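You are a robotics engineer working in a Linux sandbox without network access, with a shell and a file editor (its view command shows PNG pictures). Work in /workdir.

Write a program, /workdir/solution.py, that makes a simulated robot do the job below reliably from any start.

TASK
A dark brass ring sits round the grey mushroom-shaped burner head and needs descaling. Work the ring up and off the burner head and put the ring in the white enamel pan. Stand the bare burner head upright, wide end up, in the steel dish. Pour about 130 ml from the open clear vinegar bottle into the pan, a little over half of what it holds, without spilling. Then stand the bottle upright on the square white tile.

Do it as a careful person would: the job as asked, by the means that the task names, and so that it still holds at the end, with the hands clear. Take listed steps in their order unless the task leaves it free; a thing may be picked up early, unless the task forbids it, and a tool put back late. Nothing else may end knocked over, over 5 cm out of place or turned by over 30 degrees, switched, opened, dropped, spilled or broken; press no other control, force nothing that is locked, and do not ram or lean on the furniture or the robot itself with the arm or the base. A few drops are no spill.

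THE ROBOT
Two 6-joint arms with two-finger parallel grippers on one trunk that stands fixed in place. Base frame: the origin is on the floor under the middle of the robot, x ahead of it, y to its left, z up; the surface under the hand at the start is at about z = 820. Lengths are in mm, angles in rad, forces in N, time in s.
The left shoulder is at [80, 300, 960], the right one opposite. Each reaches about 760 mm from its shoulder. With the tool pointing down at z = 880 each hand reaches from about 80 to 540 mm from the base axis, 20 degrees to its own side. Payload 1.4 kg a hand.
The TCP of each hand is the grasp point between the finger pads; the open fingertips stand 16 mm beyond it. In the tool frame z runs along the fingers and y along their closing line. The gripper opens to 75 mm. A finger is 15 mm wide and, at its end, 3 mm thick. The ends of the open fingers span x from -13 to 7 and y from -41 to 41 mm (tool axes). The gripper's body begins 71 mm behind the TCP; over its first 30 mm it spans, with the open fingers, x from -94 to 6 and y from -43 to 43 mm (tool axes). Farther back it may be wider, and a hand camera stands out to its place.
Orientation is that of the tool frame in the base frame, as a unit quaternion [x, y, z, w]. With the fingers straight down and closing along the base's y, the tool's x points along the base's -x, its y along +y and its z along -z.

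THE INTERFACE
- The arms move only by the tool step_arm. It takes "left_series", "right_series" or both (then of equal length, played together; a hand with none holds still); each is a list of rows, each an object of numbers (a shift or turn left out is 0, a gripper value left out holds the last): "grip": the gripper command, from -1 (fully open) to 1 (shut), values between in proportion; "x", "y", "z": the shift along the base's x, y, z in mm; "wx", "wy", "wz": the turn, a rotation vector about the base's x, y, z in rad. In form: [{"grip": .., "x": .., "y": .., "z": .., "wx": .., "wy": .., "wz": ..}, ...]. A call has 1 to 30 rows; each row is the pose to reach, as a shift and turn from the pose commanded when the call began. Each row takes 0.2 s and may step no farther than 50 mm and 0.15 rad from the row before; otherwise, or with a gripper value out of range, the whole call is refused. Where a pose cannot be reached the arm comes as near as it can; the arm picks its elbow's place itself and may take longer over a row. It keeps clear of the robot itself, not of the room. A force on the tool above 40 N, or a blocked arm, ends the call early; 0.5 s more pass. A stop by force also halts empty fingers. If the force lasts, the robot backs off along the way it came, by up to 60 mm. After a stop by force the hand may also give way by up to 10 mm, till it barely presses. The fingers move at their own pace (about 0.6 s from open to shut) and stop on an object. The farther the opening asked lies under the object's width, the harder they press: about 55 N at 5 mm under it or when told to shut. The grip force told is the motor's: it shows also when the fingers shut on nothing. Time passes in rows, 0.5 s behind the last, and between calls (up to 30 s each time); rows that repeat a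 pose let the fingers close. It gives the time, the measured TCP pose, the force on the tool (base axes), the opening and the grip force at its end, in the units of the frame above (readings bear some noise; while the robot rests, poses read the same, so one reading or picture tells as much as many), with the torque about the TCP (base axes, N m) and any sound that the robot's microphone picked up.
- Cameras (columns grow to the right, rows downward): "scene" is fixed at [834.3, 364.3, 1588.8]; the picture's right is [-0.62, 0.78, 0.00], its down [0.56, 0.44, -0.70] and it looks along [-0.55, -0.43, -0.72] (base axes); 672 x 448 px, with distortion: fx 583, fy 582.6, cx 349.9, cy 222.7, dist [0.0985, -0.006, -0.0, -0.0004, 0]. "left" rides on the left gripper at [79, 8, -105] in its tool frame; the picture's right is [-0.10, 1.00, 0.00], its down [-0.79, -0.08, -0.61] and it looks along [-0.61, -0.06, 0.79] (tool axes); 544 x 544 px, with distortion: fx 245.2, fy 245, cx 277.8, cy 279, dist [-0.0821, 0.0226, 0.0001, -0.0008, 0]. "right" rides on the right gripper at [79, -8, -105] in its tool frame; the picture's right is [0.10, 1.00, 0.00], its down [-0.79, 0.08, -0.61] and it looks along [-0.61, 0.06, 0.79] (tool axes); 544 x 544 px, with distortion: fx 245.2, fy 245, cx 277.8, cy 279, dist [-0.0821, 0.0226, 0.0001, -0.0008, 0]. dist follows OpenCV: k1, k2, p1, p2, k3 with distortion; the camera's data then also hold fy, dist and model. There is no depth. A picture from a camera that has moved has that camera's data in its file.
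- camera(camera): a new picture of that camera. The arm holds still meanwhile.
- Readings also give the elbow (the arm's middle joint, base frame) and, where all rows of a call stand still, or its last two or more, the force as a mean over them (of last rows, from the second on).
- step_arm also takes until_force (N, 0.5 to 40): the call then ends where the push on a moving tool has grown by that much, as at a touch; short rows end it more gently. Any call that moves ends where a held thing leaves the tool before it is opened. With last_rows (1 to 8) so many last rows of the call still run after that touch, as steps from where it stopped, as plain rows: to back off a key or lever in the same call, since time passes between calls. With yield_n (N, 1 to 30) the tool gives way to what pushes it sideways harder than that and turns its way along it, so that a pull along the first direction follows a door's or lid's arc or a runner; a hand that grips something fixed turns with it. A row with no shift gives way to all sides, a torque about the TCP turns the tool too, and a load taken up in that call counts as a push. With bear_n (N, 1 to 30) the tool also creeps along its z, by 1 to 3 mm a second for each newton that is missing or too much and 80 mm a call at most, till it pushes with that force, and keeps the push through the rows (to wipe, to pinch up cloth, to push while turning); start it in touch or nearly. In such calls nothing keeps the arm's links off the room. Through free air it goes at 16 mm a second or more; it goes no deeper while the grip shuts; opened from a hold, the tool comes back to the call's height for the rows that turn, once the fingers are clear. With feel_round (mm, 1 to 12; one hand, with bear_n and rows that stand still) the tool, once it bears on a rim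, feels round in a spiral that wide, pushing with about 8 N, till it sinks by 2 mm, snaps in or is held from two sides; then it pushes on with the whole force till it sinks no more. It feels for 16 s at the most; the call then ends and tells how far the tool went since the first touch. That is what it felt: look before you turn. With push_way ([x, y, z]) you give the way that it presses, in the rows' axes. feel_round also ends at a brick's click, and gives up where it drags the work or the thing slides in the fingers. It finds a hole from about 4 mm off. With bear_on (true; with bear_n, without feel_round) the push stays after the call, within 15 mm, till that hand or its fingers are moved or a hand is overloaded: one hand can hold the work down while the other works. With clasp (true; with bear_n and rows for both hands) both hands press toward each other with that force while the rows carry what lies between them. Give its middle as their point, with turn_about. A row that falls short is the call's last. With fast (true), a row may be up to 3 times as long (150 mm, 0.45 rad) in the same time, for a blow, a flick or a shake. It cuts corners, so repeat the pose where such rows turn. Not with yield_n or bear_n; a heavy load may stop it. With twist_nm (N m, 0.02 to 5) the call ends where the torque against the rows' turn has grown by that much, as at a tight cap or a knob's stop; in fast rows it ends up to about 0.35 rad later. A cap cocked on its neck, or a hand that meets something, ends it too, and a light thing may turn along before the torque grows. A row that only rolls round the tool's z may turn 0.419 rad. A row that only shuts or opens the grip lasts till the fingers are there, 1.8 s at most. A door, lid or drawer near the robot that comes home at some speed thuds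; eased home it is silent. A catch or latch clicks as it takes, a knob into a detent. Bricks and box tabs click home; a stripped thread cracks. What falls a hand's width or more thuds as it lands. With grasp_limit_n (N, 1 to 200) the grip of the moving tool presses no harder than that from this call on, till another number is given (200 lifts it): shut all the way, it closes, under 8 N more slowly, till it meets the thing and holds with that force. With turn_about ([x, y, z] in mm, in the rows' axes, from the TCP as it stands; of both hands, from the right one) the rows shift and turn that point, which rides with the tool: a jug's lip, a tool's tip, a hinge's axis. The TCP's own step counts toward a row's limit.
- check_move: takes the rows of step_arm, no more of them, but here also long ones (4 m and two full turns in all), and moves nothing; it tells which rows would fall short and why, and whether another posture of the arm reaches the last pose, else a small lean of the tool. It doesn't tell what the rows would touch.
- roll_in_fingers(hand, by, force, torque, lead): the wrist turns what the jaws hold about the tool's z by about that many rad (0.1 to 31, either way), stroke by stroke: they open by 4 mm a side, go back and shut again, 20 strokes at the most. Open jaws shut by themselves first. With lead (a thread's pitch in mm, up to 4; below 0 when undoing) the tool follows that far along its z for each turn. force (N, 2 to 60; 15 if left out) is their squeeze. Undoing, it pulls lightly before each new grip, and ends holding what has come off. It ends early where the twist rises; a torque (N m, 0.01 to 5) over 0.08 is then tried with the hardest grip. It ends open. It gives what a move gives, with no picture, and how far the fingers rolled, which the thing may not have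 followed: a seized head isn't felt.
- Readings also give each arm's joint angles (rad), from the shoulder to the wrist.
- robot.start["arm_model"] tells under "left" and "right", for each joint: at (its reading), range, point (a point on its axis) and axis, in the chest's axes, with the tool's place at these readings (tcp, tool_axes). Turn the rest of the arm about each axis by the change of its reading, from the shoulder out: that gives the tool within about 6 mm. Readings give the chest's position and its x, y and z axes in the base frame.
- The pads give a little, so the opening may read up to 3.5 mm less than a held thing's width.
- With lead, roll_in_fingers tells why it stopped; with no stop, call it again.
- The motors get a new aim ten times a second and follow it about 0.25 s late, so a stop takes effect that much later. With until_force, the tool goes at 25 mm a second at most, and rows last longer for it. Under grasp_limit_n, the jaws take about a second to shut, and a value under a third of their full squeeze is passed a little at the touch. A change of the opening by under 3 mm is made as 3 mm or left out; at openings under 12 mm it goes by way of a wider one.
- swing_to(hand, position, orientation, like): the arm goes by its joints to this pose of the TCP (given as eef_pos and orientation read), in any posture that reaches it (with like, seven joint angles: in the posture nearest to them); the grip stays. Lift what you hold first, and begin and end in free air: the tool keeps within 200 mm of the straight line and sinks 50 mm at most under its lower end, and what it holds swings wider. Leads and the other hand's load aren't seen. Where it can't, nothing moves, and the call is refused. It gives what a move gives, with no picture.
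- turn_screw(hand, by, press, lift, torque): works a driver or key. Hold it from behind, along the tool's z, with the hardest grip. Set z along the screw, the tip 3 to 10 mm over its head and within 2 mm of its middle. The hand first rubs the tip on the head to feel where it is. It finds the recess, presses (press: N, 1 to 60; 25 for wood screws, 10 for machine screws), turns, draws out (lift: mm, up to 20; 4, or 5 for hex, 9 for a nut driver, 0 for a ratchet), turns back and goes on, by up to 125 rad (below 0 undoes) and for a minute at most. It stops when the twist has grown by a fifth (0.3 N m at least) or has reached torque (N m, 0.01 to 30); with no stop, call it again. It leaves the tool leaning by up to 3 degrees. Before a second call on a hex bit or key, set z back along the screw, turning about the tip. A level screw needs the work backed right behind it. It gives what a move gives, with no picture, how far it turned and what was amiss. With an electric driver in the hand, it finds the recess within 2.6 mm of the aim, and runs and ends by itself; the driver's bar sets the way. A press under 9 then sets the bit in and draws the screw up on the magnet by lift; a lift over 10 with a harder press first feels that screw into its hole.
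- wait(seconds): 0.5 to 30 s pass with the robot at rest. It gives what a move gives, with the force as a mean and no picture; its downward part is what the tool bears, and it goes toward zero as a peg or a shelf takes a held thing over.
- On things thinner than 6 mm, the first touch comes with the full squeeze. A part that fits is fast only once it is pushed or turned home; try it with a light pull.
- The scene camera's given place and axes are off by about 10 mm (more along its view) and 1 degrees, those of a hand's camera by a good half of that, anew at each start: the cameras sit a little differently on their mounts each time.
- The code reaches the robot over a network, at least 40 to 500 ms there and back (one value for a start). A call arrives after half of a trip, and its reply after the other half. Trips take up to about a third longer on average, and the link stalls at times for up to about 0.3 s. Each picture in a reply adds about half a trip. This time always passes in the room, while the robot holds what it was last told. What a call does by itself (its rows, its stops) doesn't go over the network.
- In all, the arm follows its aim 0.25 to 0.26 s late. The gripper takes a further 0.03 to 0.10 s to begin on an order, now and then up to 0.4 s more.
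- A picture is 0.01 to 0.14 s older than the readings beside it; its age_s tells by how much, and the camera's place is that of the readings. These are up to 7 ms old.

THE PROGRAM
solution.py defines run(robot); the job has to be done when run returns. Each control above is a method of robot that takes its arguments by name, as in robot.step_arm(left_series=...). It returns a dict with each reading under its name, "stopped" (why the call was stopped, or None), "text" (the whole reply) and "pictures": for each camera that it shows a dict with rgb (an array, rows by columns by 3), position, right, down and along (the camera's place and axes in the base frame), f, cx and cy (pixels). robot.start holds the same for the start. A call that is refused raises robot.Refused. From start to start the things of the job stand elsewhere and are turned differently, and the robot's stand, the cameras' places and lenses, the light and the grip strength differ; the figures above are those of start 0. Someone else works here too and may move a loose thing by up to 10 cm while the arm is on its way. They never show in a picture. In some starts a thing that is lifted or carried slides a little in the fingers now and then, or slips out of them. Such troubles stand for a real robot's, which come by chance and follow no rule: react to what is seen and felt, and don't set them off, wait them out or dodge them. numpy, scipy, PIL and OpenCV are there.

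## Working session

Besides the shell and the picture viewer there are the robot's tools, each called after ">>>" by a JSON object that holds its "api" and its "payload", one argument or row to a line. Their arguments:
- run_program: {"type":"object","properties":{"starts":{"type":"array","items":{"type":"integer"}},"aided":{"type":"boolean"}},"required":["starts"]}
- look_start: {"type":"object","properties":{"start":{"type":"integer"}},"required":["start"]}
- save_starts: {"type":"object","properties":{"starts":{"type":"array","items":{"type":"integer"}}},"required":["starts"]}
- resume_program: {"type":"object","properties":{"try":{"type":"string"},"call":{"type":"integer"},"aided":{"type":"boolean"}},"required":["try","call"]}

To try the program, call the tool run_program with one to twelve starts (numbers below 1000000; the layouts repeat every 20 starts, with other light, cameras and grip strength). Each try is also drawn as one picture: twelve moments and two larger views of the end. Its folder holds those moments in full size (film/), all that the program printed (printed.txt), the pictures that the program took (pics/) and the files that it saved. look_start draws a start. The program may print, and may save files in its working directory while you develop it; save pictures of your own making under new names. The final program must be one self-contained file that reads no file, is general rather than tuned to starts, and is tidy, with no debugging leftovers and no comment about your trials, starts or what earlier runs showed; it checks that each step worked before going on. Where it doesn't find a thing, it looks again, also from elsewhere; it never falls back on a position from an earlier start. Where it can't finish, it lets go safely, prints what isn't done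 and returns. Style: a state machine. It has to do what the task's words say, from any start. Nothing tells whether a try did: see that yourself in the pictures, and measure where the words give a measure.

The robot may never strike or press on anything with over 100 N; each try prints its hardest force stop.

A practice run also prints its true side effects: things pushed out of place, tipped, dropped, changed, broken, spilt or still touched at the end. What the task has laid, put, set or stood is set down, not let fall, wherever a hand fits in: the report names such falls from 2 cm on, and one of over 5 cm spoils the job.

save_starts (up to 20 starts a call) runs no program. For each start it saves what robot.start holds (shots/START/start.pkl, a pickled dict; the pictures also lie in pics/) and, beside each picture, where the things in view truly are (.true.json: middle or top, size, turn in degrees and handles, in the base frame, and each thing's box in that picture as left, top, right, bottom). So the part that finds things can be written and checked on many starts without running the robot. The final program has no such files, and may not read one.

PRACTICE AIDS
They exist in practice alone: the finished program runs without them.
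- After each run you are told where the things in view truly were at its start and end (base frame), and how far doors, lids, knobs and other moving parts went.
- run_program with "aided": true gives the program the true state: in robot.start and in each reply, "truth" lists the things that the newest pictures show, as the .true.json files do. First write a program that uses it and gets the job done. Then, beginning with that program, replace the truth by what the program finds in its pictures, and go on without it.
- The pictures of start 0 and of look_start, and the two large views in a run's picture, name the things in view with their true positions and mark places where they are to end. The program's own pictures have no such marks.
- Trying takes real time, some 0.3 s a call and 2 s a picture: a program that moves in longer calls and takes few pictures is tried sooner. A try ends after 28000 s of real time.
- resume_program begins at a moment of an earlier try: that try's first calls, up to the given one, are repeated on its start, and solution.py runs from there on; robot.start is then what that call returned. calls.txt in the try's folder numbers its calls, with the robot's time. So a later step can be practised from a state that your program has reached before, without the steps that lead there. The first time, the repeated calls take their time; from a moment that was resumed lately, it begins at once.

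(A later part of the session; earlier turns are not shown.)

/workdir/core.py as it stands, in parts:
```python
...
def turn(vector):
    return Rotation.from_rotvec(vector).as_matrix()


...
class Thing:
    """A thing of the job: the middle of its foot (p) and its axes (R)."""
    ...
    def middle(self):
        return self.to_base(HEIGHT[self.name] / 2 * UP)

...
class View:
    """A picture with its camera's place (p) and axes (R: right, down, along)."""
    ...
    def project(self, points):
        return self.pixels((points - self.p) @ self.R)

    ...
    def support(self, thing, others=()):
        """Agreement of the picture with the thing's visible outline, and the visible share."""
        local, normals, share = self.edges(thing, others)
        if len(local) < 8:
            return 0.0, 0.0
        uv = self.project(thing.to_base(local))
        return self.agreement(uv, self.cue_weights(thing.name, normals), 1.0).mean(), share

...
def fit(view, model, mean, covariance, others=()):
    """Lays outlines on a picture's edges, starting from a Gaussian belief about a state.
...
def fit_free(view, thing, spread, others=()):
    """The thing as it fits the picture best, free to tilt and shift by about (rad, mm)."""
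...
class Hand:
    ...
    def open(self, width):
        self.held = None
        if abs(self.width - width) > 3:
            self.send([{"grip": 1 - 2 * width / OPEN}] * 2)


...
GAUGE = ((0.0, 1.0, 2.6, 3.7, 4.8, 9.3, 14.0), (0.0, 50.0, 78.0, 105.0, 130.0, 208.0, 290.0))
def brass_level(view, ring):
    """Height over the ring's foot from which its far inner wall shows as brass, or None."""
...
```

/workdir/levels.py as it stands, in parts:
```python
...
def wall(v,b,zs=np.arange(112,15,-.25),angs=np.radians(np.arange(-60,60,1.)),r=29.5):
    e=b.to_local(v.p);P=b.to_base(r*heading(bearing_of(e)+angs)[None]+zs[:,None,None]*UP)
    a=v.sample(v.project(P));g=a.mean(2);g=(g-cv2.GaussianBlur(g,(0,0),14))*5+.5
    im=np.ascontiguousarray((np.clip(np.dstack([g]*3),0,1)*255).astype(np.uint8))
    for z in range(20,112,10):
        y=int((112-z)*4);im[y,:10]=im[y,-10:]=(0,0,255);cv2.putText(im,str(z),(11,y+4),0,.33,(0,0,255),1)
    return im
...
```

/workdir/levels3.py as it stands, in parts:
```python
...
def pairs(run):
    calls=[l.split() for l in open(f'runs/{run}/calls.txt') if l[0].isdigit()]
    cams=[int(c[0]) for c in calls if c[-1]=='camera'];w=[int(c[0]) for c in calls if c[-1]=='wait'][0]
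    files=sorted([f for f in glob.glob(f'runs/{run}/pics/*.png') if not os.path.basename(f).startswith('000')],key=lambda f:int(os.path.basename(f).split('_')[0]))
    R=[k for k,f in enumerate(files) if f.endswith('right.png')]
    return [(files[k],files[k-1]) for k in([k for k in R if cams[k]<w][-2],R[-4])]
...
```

View /workdir/v/a.png

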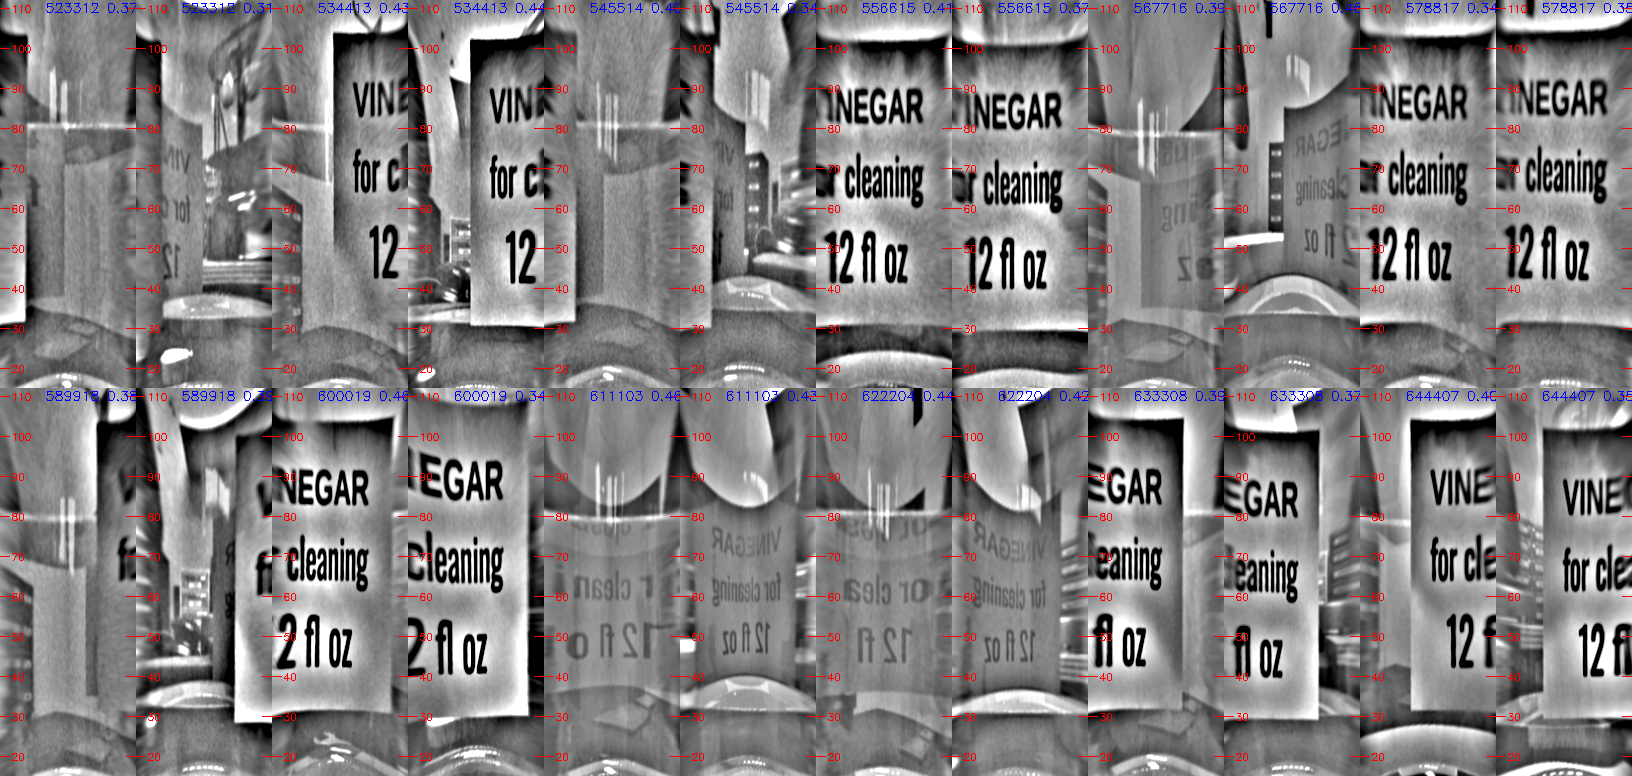

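View /workdir/v/b.png

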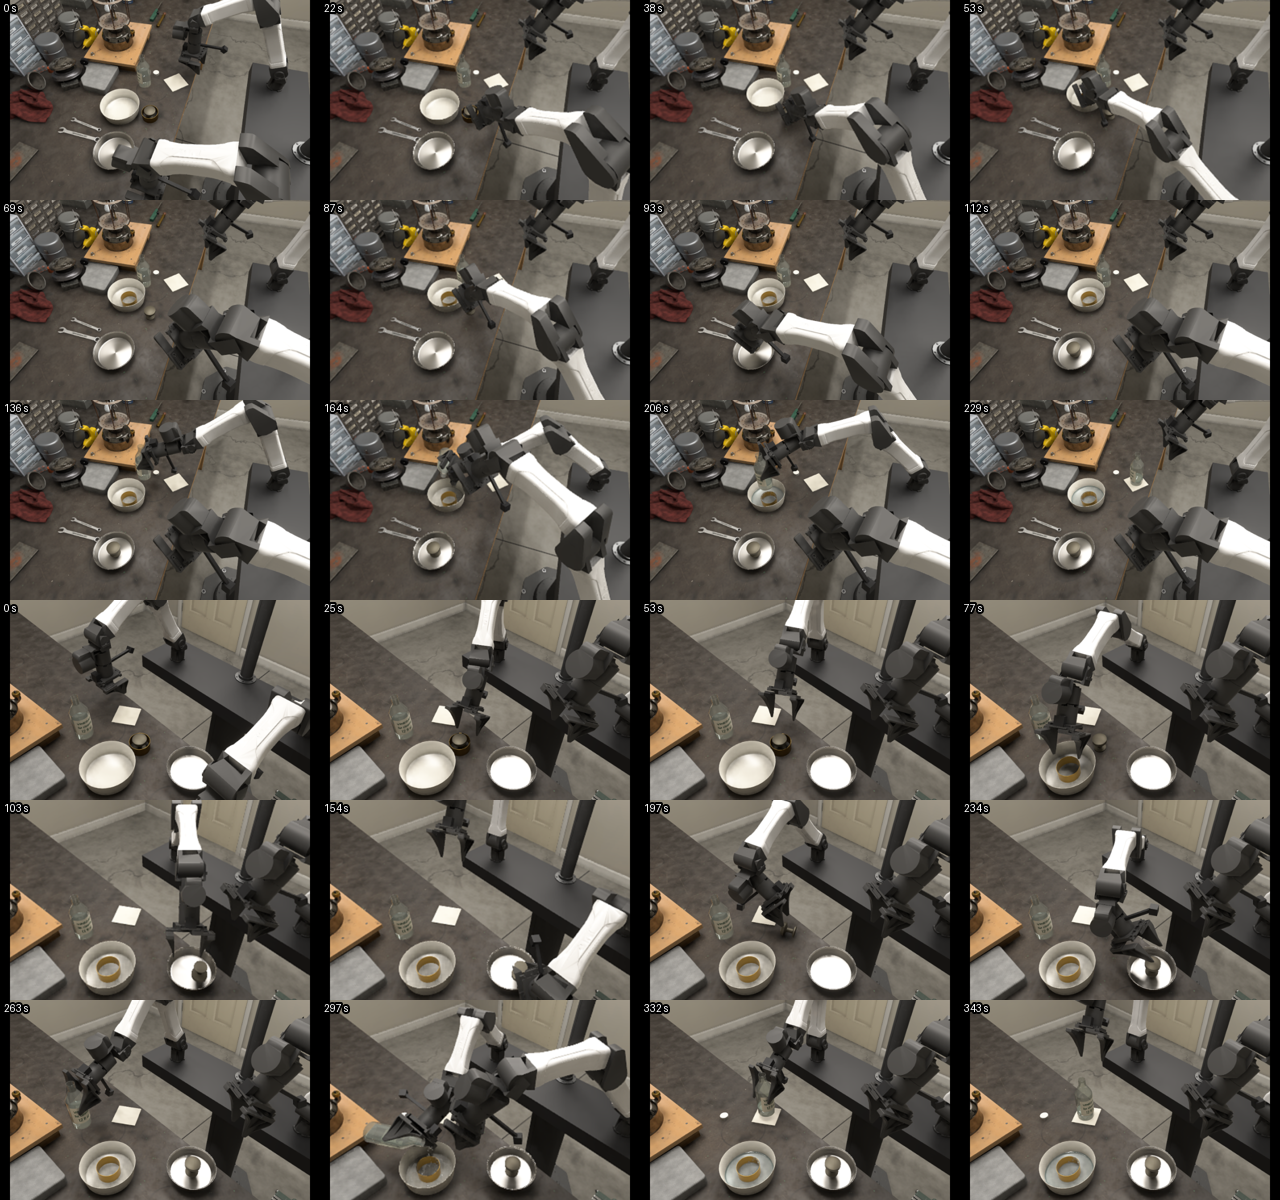

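```bash
cd /workdir; cat levels.py | head -30; cat > levels4.py <<'E'
"""bottle level before/after as the other cameras see it (plain run) -> v/a.png"""
import sys,glob,json,os
from core import *
from levels import wall
def load(f):
    j=json.load(open(f[:-4]+'.json'));j['rgb']=cv2.imread(f)[...,::-1];return View(f.split('_')[-1][:-4],j)
def bottle(v,xy,z):
    t=Thing('bottle',(*xy,z));p,R=v.p,v.R
    fit(v,lambda x:((p+x[3:],R@turn(x[:3])),[t]+marks),np.zeros(6),np.diag(np.repeat((.025,8.),3)**2))
    return fit_free(v,t,(.002,1.5))
ims=[]
for run,pan,dish,b0,b1 in (('027_start556615',(630,-90),(440,97),(612,-230),(466,-326)),('027_start578817',(630,-40),(531,151),(599,-168),(442,-182)),('027_start600019',(580,-40),(449,160),(504,-201),(388,-265))):
    marks=[Thing('pan',(*pan,820)),Thing('dish',(*dish,820))]
    files=sorted(glob.glob(f'runs/{run}/pics/*.png'),key=lambda f:int(os.path.basename(f).split('_')[0]))
    for cam in('scene','left'):
        F=[f for f in files if f.endswith(cam+'.png') and not os.path.basename(f).startswith('000')]
        for f,xy,z in((F[1 if cam=='scene' else 0],b0,820),(F[-1],b1,826)):
            v=load(f);b=bottle(v,xy,z);im=wall(v,b,zs=np.arange(112,10,-.25),angs=np.radians(np.arange(-68,68,1.)));cv2.putText(im,run[9:]+cam[0]+'%.2f'%v.support(b)[0],(30,12),0,.4,(255,0,0),1);ims.append(im)
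cv2.imwrite('v/a.png',np.hstack(ims))
E
python levels4.py
```

```text
import sys
from rec import *
def wall(v,b,zs=np.arange(112,15,-.25),angs=np.radians(np.arange(-60,60,1.)),r=29.5):
    e=b.to_local(v.p);P=b.to_base(r*heading(bearing_of(e)+angs)[None]+zs[:,None,None]*UP)
    a=v.sample(v.project(P));g=a.mean(2);g=(g-cv2.GaussianBlur(g,(0,0),14))*5+.5
    im=np.ascontiguousarray((np.clip(np.dstack([g]*3),0,1)*255).astype(np.uint8))
    for z in range(20,112,10):
        y=int((112-z)*4);im[y,:10]=im[y,-10:]=(0,0,255);cv2.putText(im,str(z),(11,y+4),0,.33,(0,0,255),1)
    return im
if __name__=='__main__':
    ims=[]
    for run in sys.argv[1:]:
        V=[v for v in views(run) if v.camera=='right' and 'bottle' in v.held]
        for v in([v for v in V if v.tag=='bring_bottle'][0],[v for v in V if v.tag=='carry'][-1]):
            im=wall(v,v.held['bottle']);cv2.putText(im,run[9:],(45,12),0,.45,(255,0,0),1);ims.append(im)
    n=12
    while len(ims)>n and len(ims)%n:ims.append(ims[0]*0)
    cv2.imwrite('v/a.png',np.vstack([np.hstack(ims[i:i+n]) for i in range(0,len(ims),n)]))
```

View /workdir/v/a.png

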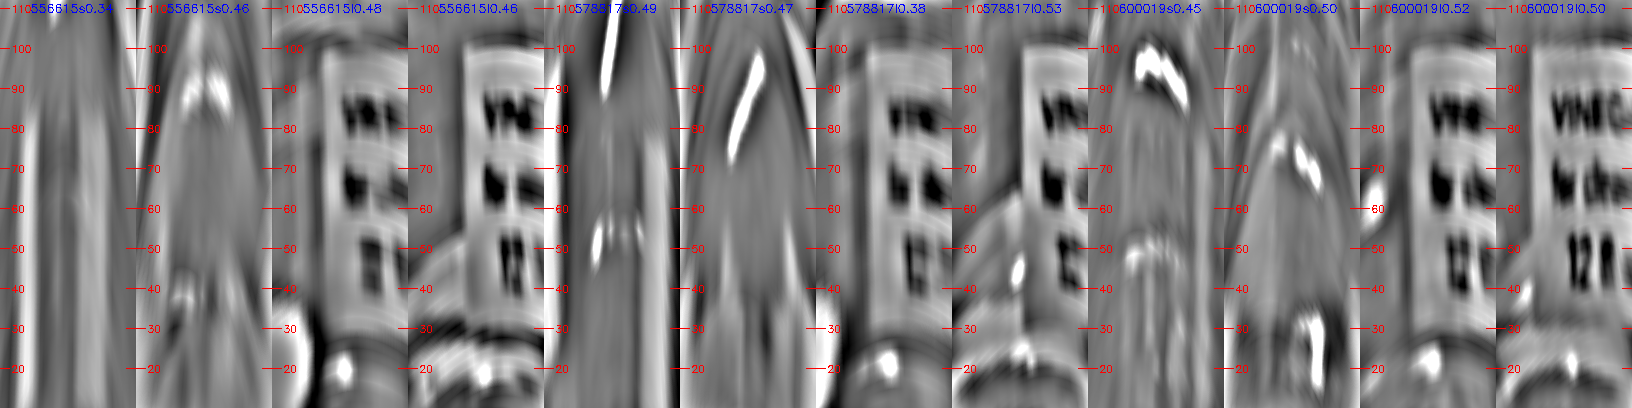

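```bash
cd /workdir; cat > pools.py <<'E'
import sys,glob,json,os
from core import *
cols=[]
for run,pan,ring in (('027_start556615',(630,-90),(630,-91)),('027_start578817',(630,-40),(620,-48)),('027_start600019',(580,-40),(582,-42)),('027_start545514',(630,-40),(631,-41)),('027_start589918',(680,-90),(682,-92))):
    calls=[l.split() for l in open(f'runs/{run}/calls.txt') if l[0].isdigit()]
    cams=[int(c[0]) for c in calls if c[-1]=='camera'];w=[int(c[0]) for c in calls if c[-1]=='wait']
    files=sorted([f for f in glob.glob(f'runs/{run}/pics/*.png') if not os.path.basename(f).startswith('000')],key=lambda f:int(os.path.basename(f).split('_')[0]));fn=dict(zip(cams,files));col=[];lv=[]
    for c in(max(c for c in cams if c<w[0]),w[-1]+1):
        f=fn[c];j=json.load(open(f[:-4]+'.json'));j['rgb']=cv2.imread(f)[...,::-1];v=View('left',j);p,R=v.p,v.R;P=Thing('pan',(*pan,820))
        fit(v,lambda x:((p+x[3:],R@turn(x[:3])),[P]),np.zeros(6),np.diag(np.repeat((.04,8.),3)**2));lv.append(brass_level(v,Thing('ring',(*ring,824))))
        u=v.project(P.middle()).astype(int);im=cv2.resize(cv2.copyMakeBorder(cv2.imread(f),90,90,90,90,0)[u[1]:u[1]+180,u[0]:u[0]+180],(320,320),interpolation=cv2.INTER_CUBIC)[::-1,::-1].copy();cv2.putText(im,run[9:],(3,14),0,.5,(0,255,255),1);col.append(im)
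    cols.append(np.vstack(col));print(run,np.round(lv,1),'rise %.1f -> %.0f ml'%(lv[1]-lv[0],np.interp(lv[1]-lv[0],*GAUGE)))
cv2.imwrite('v/a.png',np.hstack(cols))
E
python pools.py; cmp solution.py core.py && echo same; grep -n "^import\|^from" solution.py
```

```text
027_start556615 [0.7 5.7] rise 5.1 -> 135 ml
027_start578817 [0.7 5.7] rise 5.0 -> 134 ml
027_start600019 [1.5 7.1] rise 5.6 -> 145 ml
027_start545514 [0.8 5.8] rise 5.0 -> 133 ml
027_start589918 [1.2 5.8] rise 4.6 -> 125 ml
same
7:import collections
8:import copy
9:import functools
10:import heapq
11:import itertools
13:import cv2
14:import numpy as np
15:from scipy.ndimage import gaussian_filter1d
16:from scipy.spatial.distance import cdist
17:from scipy.spatial.transform import Rotation
```

View /workdir/v/a.png

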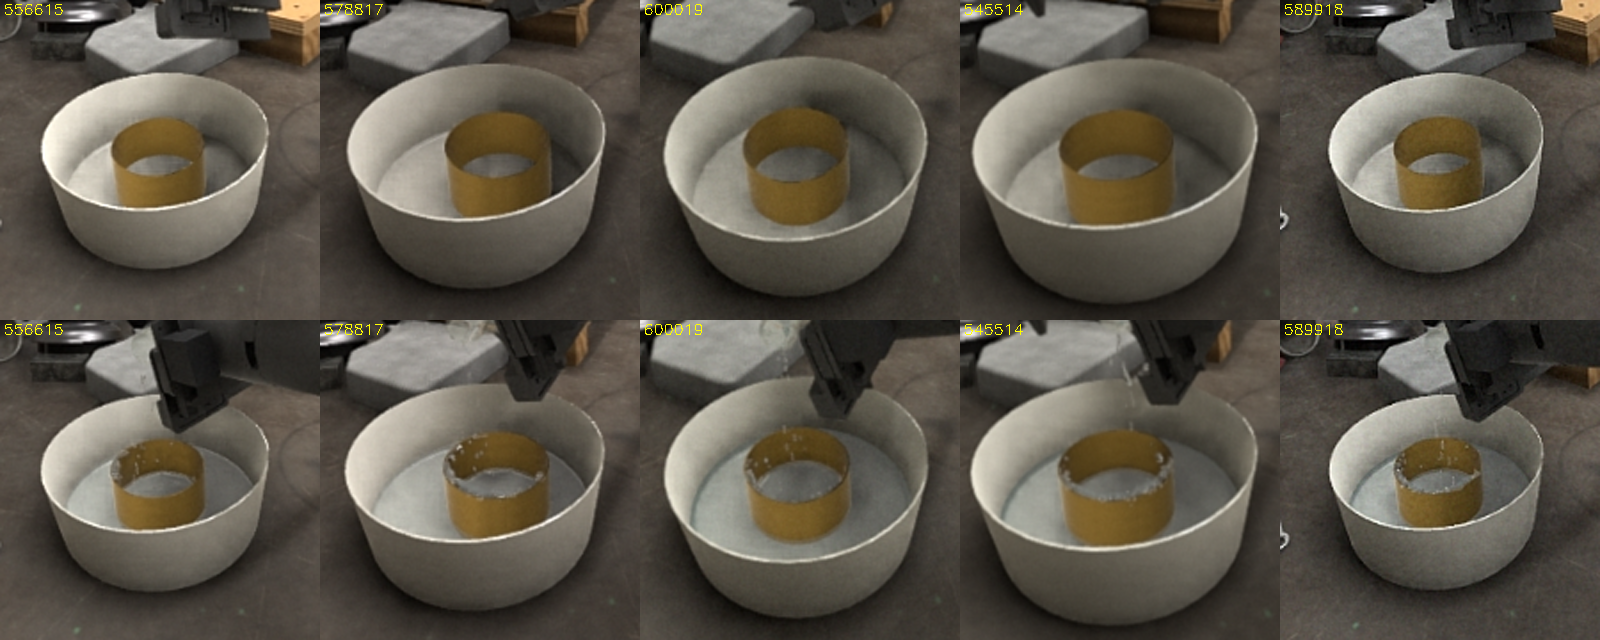

